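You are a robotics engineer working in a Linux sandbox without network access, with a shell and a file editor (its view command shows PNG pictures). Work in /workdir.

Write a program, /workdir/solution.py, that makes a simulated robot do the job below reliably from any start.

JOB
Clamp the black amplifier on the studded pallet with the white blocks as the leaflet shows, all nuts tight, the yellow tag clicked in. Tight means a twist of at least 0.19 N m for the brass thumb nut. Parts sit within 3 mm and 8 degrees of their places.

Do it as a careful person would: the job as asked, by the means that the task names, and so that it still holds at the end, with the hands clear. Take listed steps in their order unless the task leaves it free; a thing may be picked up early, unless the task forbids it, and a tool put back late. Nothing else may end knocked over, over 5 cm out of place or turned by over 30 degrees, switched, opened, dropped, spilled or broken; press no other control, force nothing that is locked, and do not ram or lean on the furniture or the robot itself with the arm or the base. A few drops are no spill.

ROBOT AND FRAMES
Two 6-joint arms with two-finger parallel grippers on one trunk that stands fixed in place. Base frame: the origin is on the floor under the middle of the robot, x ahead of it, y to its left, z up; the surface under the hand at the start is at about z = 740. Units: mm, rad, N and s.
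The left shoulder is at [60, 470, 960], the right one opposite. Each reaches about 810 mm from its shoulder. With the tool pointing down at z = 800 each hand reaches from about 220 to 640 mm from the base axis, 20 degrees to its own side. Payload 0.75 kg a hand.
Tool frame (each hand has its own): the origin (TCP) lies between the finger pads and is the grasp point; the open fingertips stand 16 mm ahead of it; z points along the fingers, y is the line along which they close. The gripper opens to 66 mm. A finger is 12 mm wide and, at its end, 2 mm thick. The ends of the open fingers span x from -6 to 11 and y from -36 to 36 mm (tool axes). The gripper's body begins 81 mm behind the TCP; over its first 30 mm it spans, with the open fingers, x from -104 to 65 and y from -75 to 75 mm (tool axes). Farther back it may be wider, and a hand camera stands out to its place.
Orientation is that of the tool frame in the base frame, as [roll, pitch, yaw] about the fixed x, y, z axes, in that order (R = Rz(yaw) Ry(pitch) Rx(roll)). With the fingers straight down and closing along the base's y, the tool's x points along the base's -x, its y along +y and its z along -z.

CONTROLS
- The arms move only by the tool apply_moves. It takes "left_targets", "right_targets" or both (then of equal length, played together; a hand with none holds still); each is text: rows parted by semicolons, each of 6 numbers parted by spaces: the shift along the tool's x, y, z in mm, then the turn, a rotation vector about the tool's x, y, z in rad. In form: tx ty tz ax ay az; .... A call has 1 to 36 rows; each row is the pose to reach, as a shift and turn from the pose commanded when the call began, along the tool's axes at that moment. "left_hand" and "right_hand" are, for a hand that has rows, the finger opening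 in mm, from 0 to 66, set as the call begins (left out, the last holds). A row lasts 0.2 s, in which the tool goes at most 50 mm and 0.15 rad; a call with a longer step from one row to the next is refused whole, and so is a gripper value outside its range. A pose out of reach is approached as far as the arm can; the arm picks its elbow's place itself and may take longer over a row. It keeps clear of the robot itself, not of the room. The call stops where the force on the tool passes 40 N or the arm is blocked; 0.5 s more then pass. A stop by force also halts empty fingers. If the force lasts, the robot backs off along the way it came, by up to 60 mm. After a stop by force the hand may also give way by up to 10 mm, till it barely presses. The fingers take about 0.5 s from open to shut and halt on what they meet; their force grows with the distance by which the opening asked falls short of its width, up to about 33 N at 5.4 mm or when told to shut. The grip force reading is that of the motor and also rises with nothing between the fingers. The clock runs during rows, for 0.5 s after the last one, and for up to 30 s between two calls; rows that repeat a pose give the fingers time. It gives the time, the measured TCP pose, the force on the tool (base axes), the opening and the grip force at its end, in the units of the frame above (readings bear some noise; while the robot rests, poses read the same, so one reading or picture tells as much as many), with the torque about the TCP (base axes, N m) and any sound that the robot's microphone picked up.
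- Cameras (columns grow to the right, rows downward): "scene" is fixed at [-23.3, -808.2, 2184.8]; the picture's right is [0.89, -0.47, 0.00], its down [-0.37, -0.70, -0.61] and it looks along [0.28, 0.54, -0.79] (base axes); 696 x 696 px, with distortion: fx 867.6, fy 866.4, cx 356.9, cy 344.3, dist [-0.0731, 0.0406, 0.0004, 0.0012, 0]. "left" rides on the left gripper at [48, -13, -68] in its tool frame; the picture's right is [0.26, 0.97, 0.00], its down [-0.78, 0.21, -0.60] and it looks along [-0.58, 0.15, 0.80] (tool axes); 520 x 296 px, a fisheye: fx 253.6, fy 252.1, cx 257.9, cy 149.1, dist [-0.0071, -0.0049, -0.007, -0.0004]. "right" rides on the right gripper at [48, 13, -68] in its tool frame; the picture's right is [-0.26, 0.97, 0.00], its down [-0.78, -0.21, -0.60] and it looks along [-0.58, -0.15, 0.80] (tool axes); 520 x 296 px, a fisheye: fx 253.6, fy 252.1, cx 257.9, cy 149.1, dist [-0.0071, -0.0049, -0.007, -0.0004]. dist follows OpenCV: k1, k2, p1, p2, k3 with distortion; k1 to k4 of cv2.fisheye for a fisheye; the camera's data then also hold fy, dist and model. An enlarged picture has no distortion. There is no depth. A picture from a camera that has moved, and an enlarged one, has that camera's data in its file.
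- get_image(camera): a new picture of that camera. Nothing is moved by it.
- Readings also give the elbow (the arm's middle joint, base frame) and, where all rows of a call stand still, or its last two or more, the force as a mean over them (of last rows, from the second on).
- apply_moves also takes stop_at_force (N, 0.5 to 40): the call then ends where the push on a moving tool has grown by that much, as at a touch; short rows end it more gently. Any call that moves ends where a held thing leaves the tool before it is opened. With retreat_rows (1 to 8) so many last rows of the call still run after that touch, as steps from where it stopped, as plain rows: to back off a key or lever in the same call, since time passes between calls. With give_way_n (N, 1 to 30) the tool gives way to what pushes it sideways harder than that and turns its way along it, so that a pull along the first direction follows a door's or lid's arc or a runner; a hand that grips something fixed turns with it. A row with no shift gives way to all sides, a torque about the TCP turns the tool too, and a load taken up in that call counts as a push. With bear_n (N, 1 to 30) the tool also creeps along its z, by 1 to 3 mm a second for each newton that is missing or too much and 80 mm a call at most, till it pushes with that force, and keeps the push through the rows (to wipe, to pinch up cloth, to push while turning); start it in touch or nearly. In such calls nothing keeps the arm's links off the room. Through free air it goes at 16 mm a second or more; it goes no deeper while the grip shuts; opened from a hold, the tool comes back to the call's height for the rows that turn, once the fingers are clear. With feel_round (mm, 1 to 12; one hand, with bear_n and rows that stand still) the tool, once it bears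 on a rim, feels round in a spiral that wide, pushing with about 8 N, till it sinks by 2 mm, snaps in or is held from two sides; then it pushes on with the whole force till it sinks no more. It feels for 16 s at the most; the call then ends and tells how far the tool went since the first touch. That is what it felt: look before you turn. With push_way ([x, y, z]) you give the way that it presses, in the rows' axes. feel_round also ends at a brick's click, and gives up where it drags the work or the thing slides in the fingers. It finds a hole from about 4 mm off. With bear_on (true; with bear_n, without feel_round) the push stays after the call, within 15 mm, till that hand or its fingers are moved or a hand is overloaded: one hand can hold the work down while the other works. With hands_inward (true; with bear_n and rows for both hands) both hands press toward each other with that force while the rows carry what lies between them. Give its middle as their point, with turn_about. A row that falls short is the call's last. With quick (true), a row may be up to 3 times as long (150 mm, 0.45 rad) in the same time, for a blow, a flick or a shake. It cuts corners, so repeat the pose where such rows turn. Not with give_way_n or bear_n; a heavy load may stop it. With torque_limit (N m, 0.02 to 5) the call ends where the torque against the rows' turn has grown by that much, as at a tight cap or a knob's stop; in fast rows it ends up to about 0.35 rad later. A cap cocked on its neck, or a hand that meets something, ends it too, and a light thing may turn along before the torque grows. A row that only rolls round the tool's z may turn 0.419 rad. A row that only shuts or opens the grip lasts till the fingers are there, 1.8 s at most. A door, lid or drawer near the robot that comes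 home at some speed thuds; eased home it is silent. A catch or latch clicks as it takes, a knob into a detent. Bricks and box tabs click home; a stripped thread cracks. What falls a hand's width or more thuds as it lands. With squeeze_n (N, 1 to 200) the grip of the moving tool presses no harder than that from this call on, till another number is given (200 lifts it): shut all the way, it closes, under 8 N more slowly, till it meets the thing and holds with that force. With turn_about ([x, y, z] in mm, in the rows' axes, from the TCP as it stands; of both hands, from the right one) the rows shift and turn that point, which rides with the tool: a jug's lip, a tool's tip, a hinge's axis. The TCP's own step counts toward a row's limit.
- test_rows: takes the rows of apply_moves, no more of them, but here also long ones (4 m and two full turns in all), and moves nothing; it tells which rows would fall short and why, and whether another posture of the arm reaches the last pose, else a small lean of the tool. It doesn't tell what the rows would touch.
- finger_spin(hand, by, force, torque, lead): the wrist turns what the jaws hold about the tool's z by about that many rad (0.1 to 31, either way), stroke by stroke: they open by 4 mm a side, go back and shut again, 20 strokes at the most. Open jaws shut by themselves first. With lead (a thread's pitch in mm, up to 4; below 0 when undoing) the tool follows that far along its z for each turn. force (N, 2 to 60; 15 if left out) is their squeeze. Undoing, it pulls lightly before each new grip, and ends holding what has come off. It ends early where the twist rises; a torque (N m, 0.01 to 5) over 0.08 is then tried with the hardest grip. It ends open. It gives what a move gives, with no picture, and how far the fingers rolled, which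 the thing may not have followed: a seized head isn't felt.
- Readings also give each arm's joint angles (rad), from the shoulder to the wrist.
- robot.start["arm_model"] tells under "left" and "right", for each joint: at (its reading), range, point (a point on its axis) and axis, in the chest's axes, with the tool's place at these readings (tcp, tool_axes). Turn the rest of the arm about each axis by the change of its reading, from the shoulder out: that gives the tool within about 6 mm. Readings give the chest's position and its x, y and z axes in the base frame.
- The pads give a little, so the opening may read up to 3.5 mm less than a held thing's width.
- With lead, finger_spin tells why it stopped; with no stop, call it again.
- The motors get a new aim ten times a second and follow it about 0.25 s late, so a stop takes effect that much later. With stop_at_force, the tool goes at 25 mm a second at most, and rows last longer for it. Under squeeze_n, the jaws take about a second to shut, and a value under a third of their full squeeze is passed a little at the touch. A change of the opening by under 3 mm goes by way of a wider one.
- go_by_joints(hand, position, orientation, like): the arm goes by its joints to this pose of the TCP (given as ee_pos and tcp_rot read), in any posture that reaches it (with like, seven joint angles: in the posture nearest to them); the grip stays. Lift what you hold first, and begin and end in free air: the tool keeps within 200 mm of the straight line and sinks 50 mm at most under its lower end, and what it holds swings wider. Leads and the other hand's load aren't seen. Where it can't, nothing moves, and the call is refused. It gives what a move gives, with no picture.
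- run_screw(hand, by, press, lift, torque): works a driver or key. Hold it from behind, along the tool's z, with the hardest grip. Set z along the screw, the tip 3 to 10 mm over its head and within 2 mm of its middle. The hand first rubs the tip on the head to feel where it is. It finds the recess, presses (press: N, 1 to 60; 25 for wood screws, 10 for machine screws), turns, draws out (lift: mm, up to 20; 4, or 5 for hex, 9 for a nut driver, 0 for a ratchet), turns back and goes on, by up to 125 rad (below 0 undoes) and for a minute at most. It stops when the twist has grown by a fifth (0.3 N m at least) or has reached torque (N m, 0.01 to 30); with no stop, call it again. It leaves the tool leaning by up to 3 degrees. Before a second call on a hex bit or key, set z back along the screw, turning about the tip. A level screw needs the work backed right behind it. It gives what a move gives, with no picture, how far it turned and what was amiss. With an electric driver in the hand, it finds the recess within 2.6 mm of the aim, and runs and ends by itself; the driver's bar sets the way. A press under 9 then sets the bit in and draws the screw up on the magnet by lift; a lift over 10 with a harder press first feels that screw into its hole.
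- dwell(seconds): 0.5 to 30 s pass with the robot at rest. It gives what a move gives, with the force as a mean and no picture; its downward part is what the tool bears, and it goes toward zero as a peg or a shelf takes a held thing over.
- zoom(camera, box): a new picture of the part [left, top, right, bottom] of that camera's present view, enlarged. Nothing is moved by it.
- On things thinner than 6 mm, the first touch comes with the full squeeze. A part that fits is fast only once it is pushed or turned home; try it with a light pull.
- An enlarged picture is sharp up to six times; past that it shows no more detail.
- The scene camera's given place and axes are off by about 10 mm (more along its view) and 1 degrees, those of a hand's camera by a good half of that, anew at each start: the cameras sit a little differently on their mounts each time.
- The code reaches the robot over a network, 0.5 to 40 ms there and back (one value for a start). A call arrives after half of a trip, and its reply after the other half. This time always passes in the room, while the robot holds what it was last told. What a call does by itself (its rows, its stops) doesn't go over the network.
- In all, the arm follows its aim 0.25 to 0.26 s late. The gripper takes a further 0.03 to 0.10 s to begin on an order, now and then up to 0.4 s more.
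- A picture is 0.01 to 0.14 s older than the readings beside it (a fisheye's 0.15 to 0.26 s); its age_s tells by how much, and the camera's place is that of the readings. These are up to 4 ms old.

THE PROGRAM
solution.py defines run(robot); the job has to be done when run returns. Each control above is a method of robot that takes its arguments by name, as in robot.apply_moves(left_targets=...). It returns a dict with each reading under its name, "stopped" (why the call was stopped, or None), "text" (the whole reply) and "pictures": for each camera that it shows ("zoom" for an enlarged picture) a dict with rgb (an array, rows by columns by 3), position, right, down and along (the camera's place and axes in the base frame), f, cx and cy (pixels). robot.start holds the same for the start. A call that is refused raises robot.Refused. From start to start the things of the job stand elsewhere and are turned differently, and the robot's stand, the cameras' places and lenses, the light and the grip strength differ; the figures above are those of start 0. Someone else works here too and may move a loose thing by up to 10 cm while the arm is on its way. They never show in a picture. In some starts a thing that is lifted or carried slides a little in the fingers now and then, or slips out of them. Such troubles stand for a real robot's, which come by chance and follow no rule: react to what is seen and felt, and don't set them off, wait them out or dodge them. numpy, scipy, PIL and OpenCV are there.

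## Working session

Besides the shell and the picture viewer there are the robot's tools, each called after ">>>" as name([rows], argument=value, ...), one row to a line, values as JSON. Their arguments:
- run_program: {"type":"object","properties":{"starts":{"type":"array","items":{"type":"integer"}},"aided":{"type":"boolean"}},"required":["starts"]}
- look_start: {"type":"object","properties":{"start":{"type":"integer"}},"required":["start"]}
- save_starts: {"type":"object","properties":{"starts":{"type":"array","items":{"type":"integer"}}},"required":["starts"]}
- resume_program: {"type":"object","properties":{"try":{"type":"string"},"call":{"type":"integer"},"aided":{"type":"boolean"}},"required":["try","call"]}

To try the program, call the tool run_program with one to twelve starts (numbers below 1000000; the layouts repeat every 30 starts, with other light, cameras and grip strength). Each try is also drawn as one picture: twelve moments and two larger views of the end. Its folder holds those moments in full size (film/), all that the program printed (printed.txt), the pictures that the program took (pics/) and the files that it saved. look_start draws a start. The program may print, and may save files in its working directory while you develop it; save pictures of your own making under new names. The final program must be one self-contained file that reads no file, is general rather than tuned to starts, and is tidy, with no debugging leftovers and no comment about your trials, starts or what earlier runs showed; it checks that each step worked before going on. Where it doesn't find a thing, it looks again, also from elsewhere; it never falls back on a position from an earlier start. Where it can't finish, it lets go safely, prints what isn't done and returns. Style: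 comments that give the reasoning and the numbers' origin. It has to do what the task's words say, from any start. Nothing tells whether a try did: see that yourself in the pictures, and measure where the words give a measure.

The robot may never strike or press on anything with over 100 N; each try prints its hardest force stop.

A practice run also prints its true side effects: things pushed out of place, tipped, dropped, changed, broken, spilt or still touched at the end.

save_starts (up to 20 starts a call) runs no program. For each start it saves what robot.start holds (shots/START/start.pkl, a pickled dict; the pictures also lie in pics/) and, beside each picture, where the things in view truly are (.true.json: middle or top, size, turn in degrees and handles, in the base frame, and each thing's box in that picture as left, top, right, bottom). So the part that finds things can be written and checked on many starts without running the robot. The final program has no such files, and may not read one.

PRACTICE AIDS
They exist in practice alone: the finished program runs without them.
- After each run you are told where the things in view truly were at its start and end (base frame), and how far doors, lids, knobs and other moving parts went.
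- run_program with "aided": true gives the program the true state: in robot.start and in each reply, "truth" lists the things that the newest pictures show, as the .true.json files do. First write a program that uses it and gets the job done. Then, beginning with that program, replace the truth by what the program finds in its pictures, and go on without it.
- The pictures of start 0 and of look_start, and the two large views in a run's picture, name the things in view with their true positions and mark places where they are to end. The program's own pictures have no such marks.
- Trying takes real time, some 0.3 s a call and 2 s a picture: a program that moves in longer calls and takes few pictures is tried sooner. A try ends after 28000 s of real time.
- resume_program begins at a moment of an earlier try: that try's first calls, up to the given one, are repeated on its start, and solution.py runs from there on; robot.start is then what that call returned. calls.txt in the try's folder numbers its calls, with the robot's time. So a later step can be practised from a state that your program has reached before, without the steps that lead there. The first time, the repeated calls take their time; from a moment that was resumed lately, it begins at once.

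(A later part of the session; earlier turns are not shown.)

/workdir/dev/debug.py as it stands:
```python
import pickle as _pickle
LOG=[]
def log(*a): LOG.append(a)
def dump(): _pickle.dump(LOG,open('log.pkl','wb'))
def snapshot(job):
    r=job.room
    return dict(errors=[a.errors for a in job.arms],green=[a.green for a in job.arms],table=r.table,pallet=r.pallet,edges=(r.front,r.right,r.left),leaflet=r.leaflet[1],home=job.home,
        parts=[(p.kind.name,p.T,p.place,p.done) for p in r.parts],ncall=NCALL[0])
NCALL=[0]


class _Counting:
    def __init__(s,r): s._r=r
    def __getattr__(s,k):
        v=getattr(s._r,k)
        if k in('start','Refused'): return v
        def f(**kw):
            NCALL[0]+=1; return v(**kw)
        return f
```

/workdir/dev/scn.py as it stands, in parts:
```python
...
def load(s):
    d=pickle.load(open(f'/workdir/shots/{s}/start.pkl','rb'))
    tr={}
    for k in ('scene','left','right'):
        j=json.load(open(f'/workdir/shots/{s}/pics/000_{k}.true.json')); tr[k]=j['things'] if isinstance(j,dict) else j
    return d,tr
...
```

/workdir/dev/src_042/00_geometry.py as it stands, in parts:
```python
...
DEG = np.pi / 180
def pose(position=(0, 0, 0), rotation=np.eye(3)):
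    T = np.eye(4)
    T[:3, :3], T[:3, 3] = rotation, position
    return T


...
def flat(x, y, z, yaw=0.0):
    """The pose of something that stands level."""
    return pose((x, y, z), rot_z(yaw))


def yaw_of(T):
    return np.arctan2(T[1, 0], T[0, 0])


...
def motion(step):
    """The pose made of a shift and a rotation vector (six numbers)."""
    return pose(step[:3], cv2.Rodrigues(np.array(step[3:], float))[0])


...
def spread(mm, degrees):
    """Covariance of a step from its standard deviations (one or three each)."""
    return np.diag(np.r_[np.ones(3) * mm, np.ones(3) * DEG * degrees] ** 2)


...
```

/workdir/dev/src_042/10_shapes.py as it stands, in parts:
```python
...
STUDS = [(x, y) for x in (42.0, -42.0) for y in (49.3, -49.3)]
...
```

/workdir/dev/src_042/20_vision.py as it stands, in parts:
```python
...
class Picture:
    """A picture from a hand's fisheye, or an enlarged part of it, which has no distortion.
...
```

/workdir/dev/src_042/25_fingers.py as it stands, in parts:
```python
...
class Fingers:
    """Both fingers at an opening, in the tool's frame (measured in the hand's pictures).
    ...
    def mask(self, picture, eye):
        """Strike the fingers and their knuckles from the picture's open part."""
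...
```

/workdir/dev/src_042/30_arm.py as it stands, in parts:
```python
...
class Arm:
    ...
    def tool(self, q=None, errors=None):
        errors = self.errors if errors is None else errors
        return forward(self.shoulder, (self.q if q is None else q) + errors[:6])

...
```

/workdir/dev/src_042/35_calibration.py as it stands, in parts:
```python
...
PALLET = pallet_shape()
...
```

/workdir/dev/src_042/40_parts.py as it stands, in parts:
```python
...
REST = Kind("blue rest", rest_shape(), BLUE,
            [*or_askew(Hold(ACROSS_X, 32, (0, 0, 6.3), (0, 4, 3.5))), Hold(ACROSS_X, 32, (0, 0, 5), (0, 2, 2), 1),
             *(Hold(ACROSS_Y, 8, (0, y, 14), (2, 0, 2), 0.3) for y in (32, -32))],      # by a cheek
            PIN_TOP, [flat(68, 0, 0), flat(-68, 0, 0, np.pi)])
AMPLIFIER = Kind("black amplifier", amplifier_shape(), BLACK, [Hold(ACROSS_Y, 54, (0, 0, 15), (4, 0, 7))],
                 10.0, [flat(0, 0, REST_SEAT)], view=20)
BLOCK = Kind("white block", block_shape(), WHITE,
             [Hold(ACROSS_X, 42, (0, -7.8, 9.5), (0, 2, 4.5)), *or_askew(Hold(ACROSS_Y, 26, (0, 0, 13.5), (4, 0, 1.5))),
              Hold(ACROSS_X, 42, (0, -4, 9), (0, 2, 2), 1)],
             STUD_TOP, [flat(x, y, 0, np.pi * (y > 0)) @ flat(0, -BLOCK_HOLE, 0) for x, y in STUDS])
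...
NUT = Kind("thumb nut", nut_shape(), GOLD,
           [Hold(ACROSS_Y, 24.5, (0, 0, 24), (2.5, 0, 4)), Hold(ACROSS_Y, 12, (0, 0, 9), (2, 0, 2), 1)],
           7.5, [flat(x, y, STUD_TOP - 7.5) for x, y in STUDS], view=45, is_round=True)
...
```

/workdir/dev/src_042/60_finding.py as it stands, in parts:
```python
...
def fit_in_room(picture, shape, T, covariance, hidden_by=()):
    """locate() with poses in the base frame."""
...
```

```bash
cd /workdir/dev; cat > /tmp/d2.py <<'E'
from lib import *
run='044_start262'
MOUNT=pose((47.55,-12.6,-67.6),Rotation.from_euler("ZXZ",(-90-14.83,36.64,180),degrees=True).as_matrix())
def pic(n):
    f=glob.glob(f'/workdir/runs/{run}/pics/{n}_*.json')[0]; d=json.load(open(f)); d['rgb']=cv2.imread(f[:-4]+'png')[:,:,::-1].copy()
    p=Picture(d,pose(d['position'],np.array([d['right'],d['down'],d['along']]).T),None); Fingers(35).mask(p,MOUNT@motion([0,0,0,0,0,0])); return p
def parts(P,h): return [(k.shape,P@pl) for k in (REST,AMPLIFIER,BLOCK) for pl in k.places]+[(NUT.shape,P@flat(x,y,17.5 if (x,y)!=(-42,-49.3) else h)) for x,y in STUDS]
P=flat(392,-18,752,181*DEG); rng=np.random.default_rng(0); ims=[]
for n,h in ((764,24.5),(775,23.7),(783,22.8),(791,22),(799,21.2),(810,21)):
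    p=pic(n)
    best=max((fit_in_room(p,PALLET,P@motion(rng.normal(0,1,6)*[4,4,1,0,0,.01]),spread((8,8,5),(3,3,3)),parts(P,h)) for _ in range(8)),key=lambda f:f.share); P=best.T
    nf=fit_in_room(p,NUT.shape,P@flat(-42,-49.3,h),spread(3,0.3)); tool=p.pose@inv(MOUNT)
    print(n,'share',round(best.share,2),best.matched,P[:3,3].round(1),round(yaw_of(P)/DEG,1),'nut',round(nf.share,2),nf.T[:3,3].round(1),'on pallet',(inv(P)@nf.T)[:3,3].round(1),'in tool',(inv(tool)@nf.T)[:3,3].round(1),'tcp',tool[:3,3].round(1))
    out=[]
    for _ in range(14):
        P0=P@motion(rng.normal(0,1,6)*[1.2,1.2,.4,.002,.002,.006])
        for k,doubt in enumerate((spread((2, 2, 0.8), (0.15, 0.15, 0.7)), spread((9, 9, 1), (0.2, 0.2, 3.5)))):
            f=fit_in_room(p,PALLET,P0,doubt,parts(P0,h))
            if f.good: break
        S=f.T@flat(-42,-49.3,h); g=fit_in_room(p,NUT.shape,S,spread(.7,.3))
        out.append(f"{k}:{f.share:.2f}:{norm((g.T if g.good else S)[:2,3]-nf.T[:2,3]):.1f}")
    print('    ',' '.join(out))
E
PYTHONPATH=.:$PYTHONPATH timeout 500 python /tmp/d2.py
```

```text
764 share 0.94 106 [395.  -18.9 749.4] -179.8 nut 0.93 [436.6  29.9 773. ] on pallet [-41.8 -48.5  23.8] in tool [ 2.3 -0.3 66.2] tcp [435.   32.1 839.3]
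     0:0.94:0.1 0:0.95:0.0 0:0.94:0.1 0:0.95:0.1 0:0.94:0.1 0:0.94:0.1 0:0.95:0.0 0:0.94:0.1 0:0.94:0.1 0:0.94:0.0 0:0.94:0.0 0:0.94:0.1 0:0.94:0.1 0:0.94:0.0
775 share 0.99 96 [394.1 -18.4 749.3] -179.5 nut 0.9 [435.5  30.4 772.6] on pallet [-41.8 -48.3  23.5] in tool [ 4.9 -1.6 39.8] tcp [433.   34.4 812.5]
     0:0.99:0.1 0:0.99:0.1 0:0.99:0.1 0:0.99:0.1 0:0.99:0.1 0:0.99:0.1 0:0.98:0.1 0:0.98:0.1 0:0.98:0.1 0:0.98:0.3 0:1.00:0.1 0:0.99:0.1 0:0.99:0.1 0:0.99:0.1
783 share 1.0 95 [393.7 -18.3 749.8] -179.4 nut 0.91 [435.   30.5 772.3] on pallet [-41.8 -48.2  22.8] in tool [ 2.5  0.4 40.8] tcp [434.7  32.6 813.2]
     0:1.00:0.1 0:0.99:0.2 0:1.00:0.1 0:1.00:0.1 0:0.99:0.1 0:1.00:0.1 0:1.00:0.1 0:1.00:0.1 0:1.00:0.1 0:1.00:0.1 0:1.00:0.1 0:0.99:0.2 0:0.99:0.2 0:1.00:0.1
791 share 0.99 94 [392.1 -16.6 749.7] -178.8 nut 0.92 [432.9  32.8 771.1] on pallet [-41.9 -48.4  21.5] in tool [ 1.5  1.1 41. ] tcp [433.3  34.1 812.1]
     0:1.00:0.1 0:1.00:0.0 0:0.99:0.1 0:1.00:0.1 0:1.00:0.1 0:1.00:0.2 0:1.00:0.0 0:1.00:0.1 0:1.00:0.0 0:1.00:0.1 0:1.00:0.0 0:1.00:0.1 0:1.00:0.0 0:1.00:0.1
799 share 1.0 97 [390.7 -15.3 749.6] -178.1 nut 0.92 [431.1  34.6 770.3] on pallet [-42.1 -48.4  20.9] in tool [ 1.3  1.2 42.4] tcp [431.6  35.9 812.7]
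     0:1.00:0.1 0:1.00:0.1 0:1.00:0.1 0:0.99:0.2 0:1.00:0.1 0:1.00:0.1 0:0.99:0.2 0:1.00:0.0 0:1.00:0.1 0:1.00:0.1 0:1.00:0.1 0:0.99:0.1 0:1.00:0.1 0:1.00:0.1
810 share 0.83 86 [402.1 -19.9 748.6] 177.9 nut 0.85 [445.1  28.1 771.9] on pallet [-41.4 -49.8  22.4] in tool [-11.2  22.7  41.6] tcp [419.8  29.  813.5]
     0:0.98:0.7 0:0.98:0.8 0:0.98:0.7 0:0.98:0.8 0:0.98:0.9 0:0.98:0.9 0:0.98:0.8 0:0.98:0.6 0:0.98:0.8 0:0.98:0.7 0:0.98:0.9 0:0.98:0.8 0:0.97:0.9 0:0.98:0.8
```

```bash
cd /workdir; cmp solution.py dev/final_042.py && echo same; diff -r dev/src dev/src_042 && echo src_same; wc -l solution.py dev/src/*; ls runs | tail -5
```

```text
same
  2321 solution.py
  2321 total
044_start265
044_start266
044_start267
044_start268
044_start269diff: dev/src: No such file or directory
wc: 'dev/src/*': No such file or directory
```

```bash
cd /workdir; sed -n 1,420p solution.py
```

```text
"""Clamp the amplifier on its pallet in the leaflet's order: two rests on the pins, the
amplifier on them with its label towards the tab, four blocks on the studs, four nuts
tight, and the tag clicked into its ring.

The parts have under 1 mm of play, while the hands are several mm from where they are
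read. So both arms are first calibrated on the pallet, and each held part is measured
in one picture with the pallet just before it is lowered. Things are found by their
colour, and their poses by fitting their edges, all in the hands' cameras.

Job.step() chooses each step afresh from what is known of the room. A part that was
moved, has slipped or has fallen over is therefore just looked for and taken as it lies.
Where an upright hand can't reach all the studs, the pallet is drawn nearer for the
work and slid back at the end.
"""

import collections
import functools
import itertools
import re

import cv2
import numpy as np
from numpy.linalg import inv, norm
from scipy.spatial import ConvexHull
from scipy.spatial.transform import Rotation

# ---------------------------------------------------------------------------
# Rigid motions. Poses are 4 x 4 matrices; lengths are in mm, angles in rad.
# ---------------------------------------------------------------------------

DEG = np.pi / 180


def pose(position=(0, 0, 0), rotation=np.eye(3)):
    T = np.eye(4)
    T[:3, :3], T[:3, 3] = rotation, position
    return T


def rot_y(a):
    c, s = np.cos(a), np.sin(a)
    return np.array([[c, 0, s], [0, 1, 0], [-s, 0, c]])


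def rot_z(a):
    c, s = np.cos(a), np.sin(a)
    return np.array([[c, -s, 0], [s, c, 0], [0, 0, 1]])


def flat(x, y, z, yaw=0.0):
    """The pose of something that stands level."""
    return pose((x, y, z), rot_z(yaw))


def yaw_of(T):
    return np.arctan2(T[1, 0], T[0, 0])


def tilt_of(T):
    return np.arccos(np.clip(T[2, 2], -1, 1))


def wrap(a):
    return (a + np.pi) % (2 * np.pi) - np.pi


def motion(step):
    """The pose made of a shift and a rotation vector (six numbers)."""
    return pose(step[:3], cv2.Rodrigues(np.array(step[3:], float))[0])


def step_of(T):
    """The inverse of motion()."""
    return np.r_[T[:3, 3], Rotation.from_matrix(T[:3, :3]).as_rotvec()]


def apply(T, points):
    return np.asarray(points, float) @ T[:3, :3].T + T[:3, 3]


def shifted(T, shift):
    """T moved along the axes of the frame that it is given in."""
    return pose(T[:3, 3] + shift, T[:3, :3])


def lifted(T, height):
    return shifted(T, (0, 0, height))


def adjoint(T):
    """Carries a small step from the frame T to the frame that T is given in."""
    R, p = T[:3, :3], T[:3, 3]
    return np.block([[R, np.cross(p, R.T).T], [np.zeros((3, 3)), R]])


def spread(mm, degrees):
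    """Covariance of a step from its standard deviations (one or three each)."""
    return np.diag(np.r_[np.ones(3) * mm, np.ones(3) * DEG * degrees] ** 2)


def carried(T, covariance):
    A = adjoint(T)
    return A @ covariance @ A.T


# ---------------------------------------------------------------------------
# Shapes: solids for sight lines and clearance, and edges for pose fitting.
# ---------------------------------------------------------------------------

LIGHT, YELLOW = 0, 1        # the two picture channels in which edges are sought
UP = np.array([0.0, 0.0, 1.0])


class Shape:
    """A union of boxes and upright cylinders, with marks on their top faces.

    outline is (channel, sign): how the thing differs from what lies behind it.
    """

    def __init__(self, boxes=(), cylinders=(), outline=(LIGHT, 1), pitch=2.0):
        self.boxes = np.array(boxes, float).reshape(-1, 2, 3)           # low, high corner
        self.cylinders = np.array(cylinders, float).reshape(-1, 5)      # x, y, r, low z, high z
        self.outline, self.pitch = outline, pitch
        # No point of it is farther from its origin than this.
        self.extent = max([norm(abs(box).max(0)) for box in self.boxes]
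                          + [np.hypot(np.hypot(x, y) + r, high) for x, y, r, _, high in self.cylinders])
        # A row: point, the normals of the two faces that meet there, mark, outline sign.
        self.samples = np.zeros((0, 11))
        self.sides = []

    def _add(self, points, first, second, mark, sign=None):
        rows = np.full((len(points), 11), float(self.outline[1] if sign is None else sign))
        rows[:, :3], rows[:, 3:6], rows[:, 6:9], rows[:, 9] = points, first, second, mark
        if not mark:
            # Where two solids join flush there is no edge to be seen.
            aside = 0.3 * (rows[:, 3:6] - rows[:, 6:9])
            rows = rows[(self.distance(points + aside) > 0.1) & (self.distance(points - aside) > 0.1)]
        self.samples = np.vstack([self.samples, rows])

    def line(self, a, b, first, second, mark=0):
        a, b = np.array(a, float), np.array(b, float)
        count = max(2, int(norm(b - a) / self.pitch))
        self._add(a + np.outer((np.arange(count) + 0.5) / count, b - a), first, second, mark)

    def circle(self, centre, radius, face=UP, mark=0, sign=None, arc=(0, 2 * np.pi)):
        """mark is 1 where the inside is lighter, -1 where it is darker, 2 where it may be either."""
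        count = max(12, int(radius * (arc[1] - arc[0]) / min(self.pitch, 3)))
        angle = arc[0] + (arc[1] - arc[0]) * (np.arange(count) + 0.5) / count
        outward = np.c_[np.cos(angle), np.sin(angle), 0 * angle]
        self._add(np.array(centre) + radius * outward, face, outward, mark, sign)

    def rectangle(self, x0, x1, y0, y1, z, mark, sides=(0, 1, 2, 3)):
        corners = [(x0, y0, z), (x1, y0, z), (x1, y1, z), (x0, y1, z), (x0, y0, z)]
        outward = [(0, -1, 0), (1, 0, 0), (0, 1, 0), (-1, 0, 0)]
        for i in sides:
            self.line(corners[i], corners[i + 1], UP, outward[i], mark)

    def box_edges(self, box, top_only=False):
        axes = np.eye(3)
        for (i, j, k), (s, t) in itertools.product([(2, 0, 1), (2, 1, 0), (0, 1, 2)],
                                                   itertools.product((0, 1), repeat=2)):
            if top_only and (i != 2 or s == 0):
                continue
            a = np.zeros(3)
            a[i], a[j], a[k] = box[s][i], box[t][j], box[0][k] + 0.8     # corners are rounded
            b = a.copy()
            b[k] = box[1][k] - 0.8
            self.line(a, b, axes[i] * (2 * s - 1), axes[j] * (2 * t - 1))

    def distance(self, points):
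        """Signed distance of the points from the nearest solid."""
        points = np.asarray(points, float)
        best = np.full(points.shape[:-1], 1e6)
        for low, high in self.boxes:
            d = np.maximum(low - points, points - high)
            best = np.minimum(best, norm(np.maximum(d, 0), axis=-1) + np.minimum(d.max(-1), 0))
        for x, y, r, low, high in self.cylinders:
            a = np.hypot(points[..., 0] - x, points[..., 1] - y) - r
            b = np.maximum(low - points[..., 2], points[..., 2] - high)
            best = np.minimum(best, np.hypot(np.maximum(a, 0), np.maximum(b, 0))
                              + np.minimum(np.maximum(a, b), 0))
        return best

    def hides(self, points, eye, grow=-0.15):
        """Which of the points lie behind a solid (grown by so much) as seen from eye."""
        ray = eye - points
        ray[abs(ray) < 1e-9] = 1e-9
        hidden = np.zeros(len(points), bool)
        for low, high in self.boxes:
            a, b = (low - grow - points) / ray, (high + grow - points) / ray
            hidden |= np.maximum(np.minimum(a, b).max(1), 0) < np.minimum(np.maximum(a, b).min(1), 1)
        length2 = (ray[:, :2] ** 2).sum(1)
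        for x, y, r, low, high in self.cylinders:
            off = points[:, :2] - (x, y)
            middle = -(off * ray[:, :2]).sum(1) / length2
            half = np.sqrt(np.maximum(middle ** 2 - ((off ** 2).sum(1) - (r + grow) ** 2) / length2, 0))
            a, b = (low - grow - points[:, 2]) / ray[:, 2], (high + grow - points[:, 2]) / ray[:, 2]
            hidden |= (np.maximum(np.maximum(middle - half, np.minimum(a, b)), 0)
                       < np.minimum(np.minimum(middle + half, np.maximum(a, b)), 1))
        return hidden

    def edges(self, eye):
        """Visible edge points: point, tangent, way to the telling side, channel, sign."""
        point, first, second, signs = np.split(self.samples, [3, 6, 9], axis=1)
        mark, sign = signs.T
        view = eye - point
        view /= norm(view, axis=1)[:, None]
        facing1, facing2 = (first * view).sum(1), (second * view).sum(1)
        front1, front2 = facing1 > 0, facing2 > 0
        crease = front1 & front2
        keep = np.where(mark != 0, facing1 > 0.15,
                        np.where(crease, np.minimum(facing1, facing2) > 0.1, front1 | front2))
        inward = np.where(front1[:, None], -second, -first)
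        channel = np.where((mark != 0) | crease, LIGHT, self.outline[0])
        # Which side is the lighter one isn't known at a crease, nor where the thing lies before itself.
        before_itself = self.hides(point - 0.5 * inward, point - 300 * view)
        sign = np.where(mark != 0, np.where(abs(mark) == 1, mark, 0), np.where(crease | before_itself, 0, sign))
        rows = [np.c_[point, np.cross(first, second), inward, channel, sign][keep]]
        for x, y, r, low, high, side_channel, side_sign in self.sides:
            towards = eye[:2] - (x, y)
            heights = np.linspace(low, high, max(3, int((high - low) / min(self.pitch, 2))))
            for s in (1, -1):
                a = np.arctan2(towards[1], towards[0]) + s * np.arccos(min(1, r / norm(towards)))
                row = [x + r * np.cos(a), y + r * np.sin(a), 0, 0, 0, 1, -np.cos(a), -np.sin(a), 0,
                       side_channel, side_sign]
                rows.append(np.tile(row, (len(heights), 1)))
                rows[-1][:, 2] = heights
        rows = np.vstack(rows)
        return rows[~self.hides(rows[:, :3], eye)]


# All sizes below were measured in enlarged pictures of the things. A part's frame
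# lies in the middle of its underside; the pallet's lies in the middle of its top
# face, with x towards its tab.

PLATE = 12.0                                    # the pallet's top above the table
STUDS = [(x, y) for x in (42.0, -42.0) for y in (49.3, -49.3)]
STUD_TOP, PIN_TOP, RING_TOP = 32.0, 8.0, 6.0
PINS = [(x, y) for x in (66.0, -66.0) for y in (16.0, -16.0)]
RING = (108.0, -78.0)
SLOT = 117.5                                    # the two hand slots lie at this y
BLOCK_HOLE, BLOCK_TOP, NUT_TOP, TAG_TOP = -5.55, 17.5, 28.2, 16.0
REST_SEAT, AMP_TOP = 8.35, 26.7
LABEL = [(x, y, AMP_TOP + 0.7) for x in (13.9, 70.6) for y in (-22.8, 22.8)]


def pallet_shape():
    shape = Shape([[(-140, -137, -PLATE), (140, 137, 0)], [(139, -13.8, -PLATE), (153.5, 18.1, 0)]],
                  [(x, y, 3, 0, STUD_TOP) for x, y in STUDS] + [(x, y, 3, 0, PIN_TOP) for x, y in PINS]
                  + [(*RING, 17, 0, RING_TOP)], pitch=5.0)
    for box in shape.boxes:
        shape.box_edges(box, top_only=True)
    shape.rectangle(-138, 150, 1.45, 2.95, 0, -1, sides=(0, 2))         # the scribed line
    for y in (SLOT, -SLOT):
        shape.rectangle(-54, 50, y - 8.9, y + 8.9, 0, -1, sides=(0, 2))
        shape.rectangle(-59, 50, y - 4, y + 4, 0, -1, sides=(3,))
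        shape.circle((50, y, 0), 8.9, mark=-1, arc=(-1.5, 1.5))
    shape.circle((*RING, RING_TOP), 17, sign=-1)                        # the ring is grey
    shape.circle((*RING, 0.4), 17, face=-UP, sign=-1)
    shape.sides = [(x, y, 3, 3, STUD_TOP - 2, LIGHT, -1) for x, y in STUDS]
    return shape


def stud_shape():
    shape = Shape(cylinders=[(0, 0, 3, 0, STUD_TOP)])
    shape.circle((0, 0, STUD_TOP), 3)
    shape.circle((0, 0, 0), 3, face=-UP)
    return shape


def rest_shape():
    shape = Shape([[(-16, -36, 0), (16, 36, REST_SEAT)], [(7.9, -36, 0), (16, 36, 18.15)],
                   [(-1.6, -36, 0), (16, -27.9, 18.15)], [(-1.6, 27.9, 0), (16, 36, 18.15)]],
                  outline=(YELLOW, -1))
    for box in shape.boxes:
        shape.box_edges(box)
    for y, (z, face) in itertools.product((16, -16), ((REST_SEAT, UP), (0, -UP))):
        shape.circle((-2, y, z), 3.4, face, mark=2 if face[2] < 0 else -1)
    return shape


def amplifier_shape():
    shape = Shape([[(-75.2, -26.9, 0), (75.2, 26.9, AMP_TOP)], [(-64.4, -42.25, 0), (64.4, 42.25, 1.9)]],
                  outline=(LIGHT, -1), pitch=3.0)
    for box in shape.boxes:
        shape.box_edges(box)
    shape.rectangle(LABEL[0][0], LABEL[3][0], LABEL[0][1], *LABEL[3][1:], mark=1)
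    return shape


def block_shape():
    shape = Shape([[(-21.1, -13.1, 0), (21.1, 1, BLOCK_TOP)], [(-21.1, -13.1, 12.8), (21.1, 13.1, BLOCK_TOP)]],
                  outline=(LIGHT, 0), pitch=1.5)
    for box in shape.boxes:
        shape.box_edges(box)
    for z, face in ((BLOCK_TOP, UP), (0, -UP)):
        shape.circle((0, BLOCK_HOLE, z), 3.15, face, mark=-1)           # the bore
        shape.circle((0, BLOCK_HOLE, z), 5.1, face, mark=2)             # its shiny sleeve
    return shape


def nut_shape():
    shape = Shape(cylinders=[(0, 0, 12, 19.35, NUT_TOP), (0, 0, 5.9, 0, 20)], outline=(YELLOW, 1), pitch=1.5)
    shape.circle((0, 0, NUT_TOP), 12)
    shape.circle((0, 0, 19.35), 12, face=-UP)
    shape.circle((0, 0, 0), 5.9, face=-UP)
    shape.circle((0, 0, NUT_TOP), 3.07, mark=-1)
    shape.circle((0, 0, 0), 3.07, face=-UP, mark=-1)
    shape.sides = [(0, 0, 12, 20.5, 27, YELLOW, 1), (0, 0, 5.9, 1, 18.5, YELLOW, 1)]
    return shape


def tag_shape():
    shape = Shape(cylinders=[(0, 0, 13, 0.7, 15.3), (0, 0, 12.3, 0, TAG_TOP)], outline=(YELLOW, 1), pitch=1.5)
    shape.circle((0, 0, 15.4), 12.9)
    shape.circle((0, 0, 0.7), 13, face=-UP)
    shape.circle((0, 0, TAG_TOP), 7.5, mark=-1)                         # the printed ring
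    shape.circle((0, 0, TAG_TOP), 6.0, mark=1)
    shape.sides = [(0, 0, 13, 2, 14, YELLOW, 1)]
    return shape


# ---------------------------------------------------------------------------
# Pictures, and fitting a shape's edges to them.
# ---------------------------------------------------------------------------

def sample(image, pixels):
    """Bilinear values of an image at an n x m array of pixels."""
    return cv2.remap(image, pixels.astype(np.float32), None, cv2.INTER_LINEAR,
                     borderMode=cv2.BORDER_REPLICATE)


class Picture:
    """A picture from a hand's fisheye, or an enlarged part of it, which has no distortion.
    Points are in the camera's frame."""

    def __init__(self, data, T, green):
        self.rgb, self.pose, self.green = np.asarray(data["rgb"]), T, green         # green: the table's colour
        self.size = np.array(self.rgb.shape[1::-1])
        self.focal = np.array([data["f"], data.get("fy", data["f"])])
        self.centre = np.array([data["cx"], data["cy"]])
        self.is_fisheye, self.dist = data.get("model") == "fisheye", data.get("dist")
        # Square roots of the colours: shadows then count less and noise is even.
        r, g, b = np.sqrt(self.rgb.astype(np.float32)).transpose(2, 0, 1)
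        self.channels = cv2.GaussianBlur(np.dstack([(r + g + b) / 3, (r + g) / 2 - b]), (0, 0), 0.6)
        # Where the picture shows the room; a fisheye has black corners.
        self.open = np.ones(self.rgb.shape[:2], np.uint8)
        if self.is_fisheye:
            rays = self.rays(np.dstack(np.meshgrid(*map(np.arange, self.size))))
            self.open[rays[..., 2] < np.cos(1.0)] = 0
        self._gradients = {}

    def _bend(self, angle):
        return angle * (1 + sum(k * angle ** (2 * i + 2) for i, k in enumerate(self.dist)))

    def project(self, points):
        if self.is_fisheye:
            radius = norm(points[..., :2], axis=-1) + 1e-9
            angle = np.arctan2(radius, points[..., 2])
            bent = self._bend(np.minimum(angle, 1.3)) + np.maximum(angle - 1.3, 0)
            xy = points[..., :2] * (bent / radius)[..., None]
        else:
            xy = points[..., :2] / np.maximum(points[..., 2:], 1e-3)
        return xy * self.focal + self.centre

    def rays(self, pixels):
        seen = (np.asarray(pixels, float) - self.centre) / self.focal
        if self.is_fisheye:
            radius = norm(seen, axis=-1) + 1e-9
            angle = radius.copy()
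            for _ in range(4):
                angle += radius - self._bend(np.minimum(angle, 1.3))
            return np.concatenate([seen * (np.sin(angle) / radius)[..., None], np.cos(angle)[..., None]], -1)
        rays = np.concatenate([seen, np.ones_like(seen[..., :1])], -1)
        return rays / norm(rays, axis=-1)[..., None]

    def shows(self, pixels, margin=3):
        inside = ((pixels > margin) & (pixels < self.size - 1 - margin)).all(-1)
        index = np.clip(np.rint(pixels), 0, self.size - 1).astype(int)
        return inside & (self.open[index[..., 1], index[..., 0]] > 0)

    def gradients(self, blur):
        """Both channels' slopes along x and y, scaled to the height of a step."""
        if blur not in self._gradients:
            image = cv2.GaussianBlur(self.channels, (0, 0), blur)
            dy, dx = np.gradient(image, axis=(0, 1))
            self._gradients[blur] = np.dstack([dx, dy]) * np.float32(2.5 * np.hypot(blur, 0.9))
        return self._gradients[blur]


class Fit:
    """A shape's pose in the camera's frame, its covariance, and how well it matches."""

    def __init__(self, T, covariance, matched, visible):
        self.T, self.covariance, self.matched, self.visible = T, covariance, matched, visible
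        self.share = matched / max(visible, 1)
        self.merit = matched - 1.5 * (visible - matched)    # for choosing between stances
        # Mostly over 0.8 of the edges match where the thing is, and under 0.5 elsewhere.
        self.good, self.sure = (self.share > limit and matched > 25 for limit in (0.62, 0.78))


def edge_pixels(picture, shape, T, screens):
    """The shape's visible edge points: pixel, normal, slope by a step of T, channel, sign.

    screens are (shape, pose in the camera's frame) of things that may hide it.
    """
    rows = shape.edges(inv(T)[:3, 3])
    points = apply(T, rows[:, :3])
    pixel = picture.project(points)
    keep = picture.shows(pixel) & (points[:, 2] > 10)
    for other, place in screens:
        back = inv(place)
        keep[keep] = ~other.hides(apply(back, points[keep]), back[:3, 3], grow=1.5)
    rows, points, pixel = rows[keep], points[keep], pixel[keep]
    by_shift = np.stack([picture.project(points + 0.01 * T[:3, i]) - pixel for i in range(3)], -1) / 0.01
    slope = np.concatenate([by_shift, np.cross(rows[:, None, :3], by_shift)], -1)
    tangent = np.einsum("nij,nj->ni", by_shift, rows[:, 3:6])
    normal = tangent[:, ::-1] * (1, -1) / (norm(tangent, axis=1)[:, None] + 1e-9)
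    normal *= np.sign(np.einsum("ni,nij,nj->n", normal, by_shift, rows[:, 6:9]))[:, None]
    return pixel, normal, slope, rows[:, 9].astype(int), rows[:, 10]
```

```bash
cd /workdir; ls; ls dev | head -80; ls -d src dev/src_042; diff -r src dev/src_042 && echo src_same; wc -l src/*
```

```text
dev
pics
runs
shots
solution.py
src
start0
a.png
an.py
an2.py
b.png
basic.py
build.sh
cad.py
cad_amplifier.png
cad_block.png
cad_nut.png
cad_pallet.py
cad_parts.py
cad_rest.png
cad_tag.png
cases.pkl
cases2.pkl
debug.py
e1.py
e2.py
e3.py
e4.py
e40.py
e41.py
e5.py
e6.py
e_common.py
ed.py
exp_audit.py
exp_drag.py
exp_drop.py
exp_nut.py
exp_nut2.py
exp_push.py
exp_torque.py
far.pkl
far.py
far2.py
far3.py
final.py
final_031.py
final_038.py
final_041.py
final_042.py
fuzz.py
fuzz2.py
idset.py
kin.py
lay.py
leaf.png
lib.py
m0.png
m12.png
m24.png
main.py
mk.py
mksn.py
mock.py
mont.py
names.py
pal.pkl
pl.py
r30.npy
rect.py
resume.py
room_of.py
scn.py
show.py
showlog.py
sim.py
sn.py
src_021
src_030
src_031
src_041
src_042
sv.py
t1.py
t10.py
t11.py
t12.py
dev/src_042
src
src_same
   105 src/00_geometry.py
   217 src/10_shapes.py
   179 src/20_vision.py
    91 src/25_fingers.py
   230 src/30_arm.py
   100 src/35_calibration.py
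   104 src/40_parts.py
   327 src/50_room.py
    46 src/55_route.py
   255 src/60_finding.py
   496 src/70_handling.py
   201 src/80_job.py
  2351 total
```

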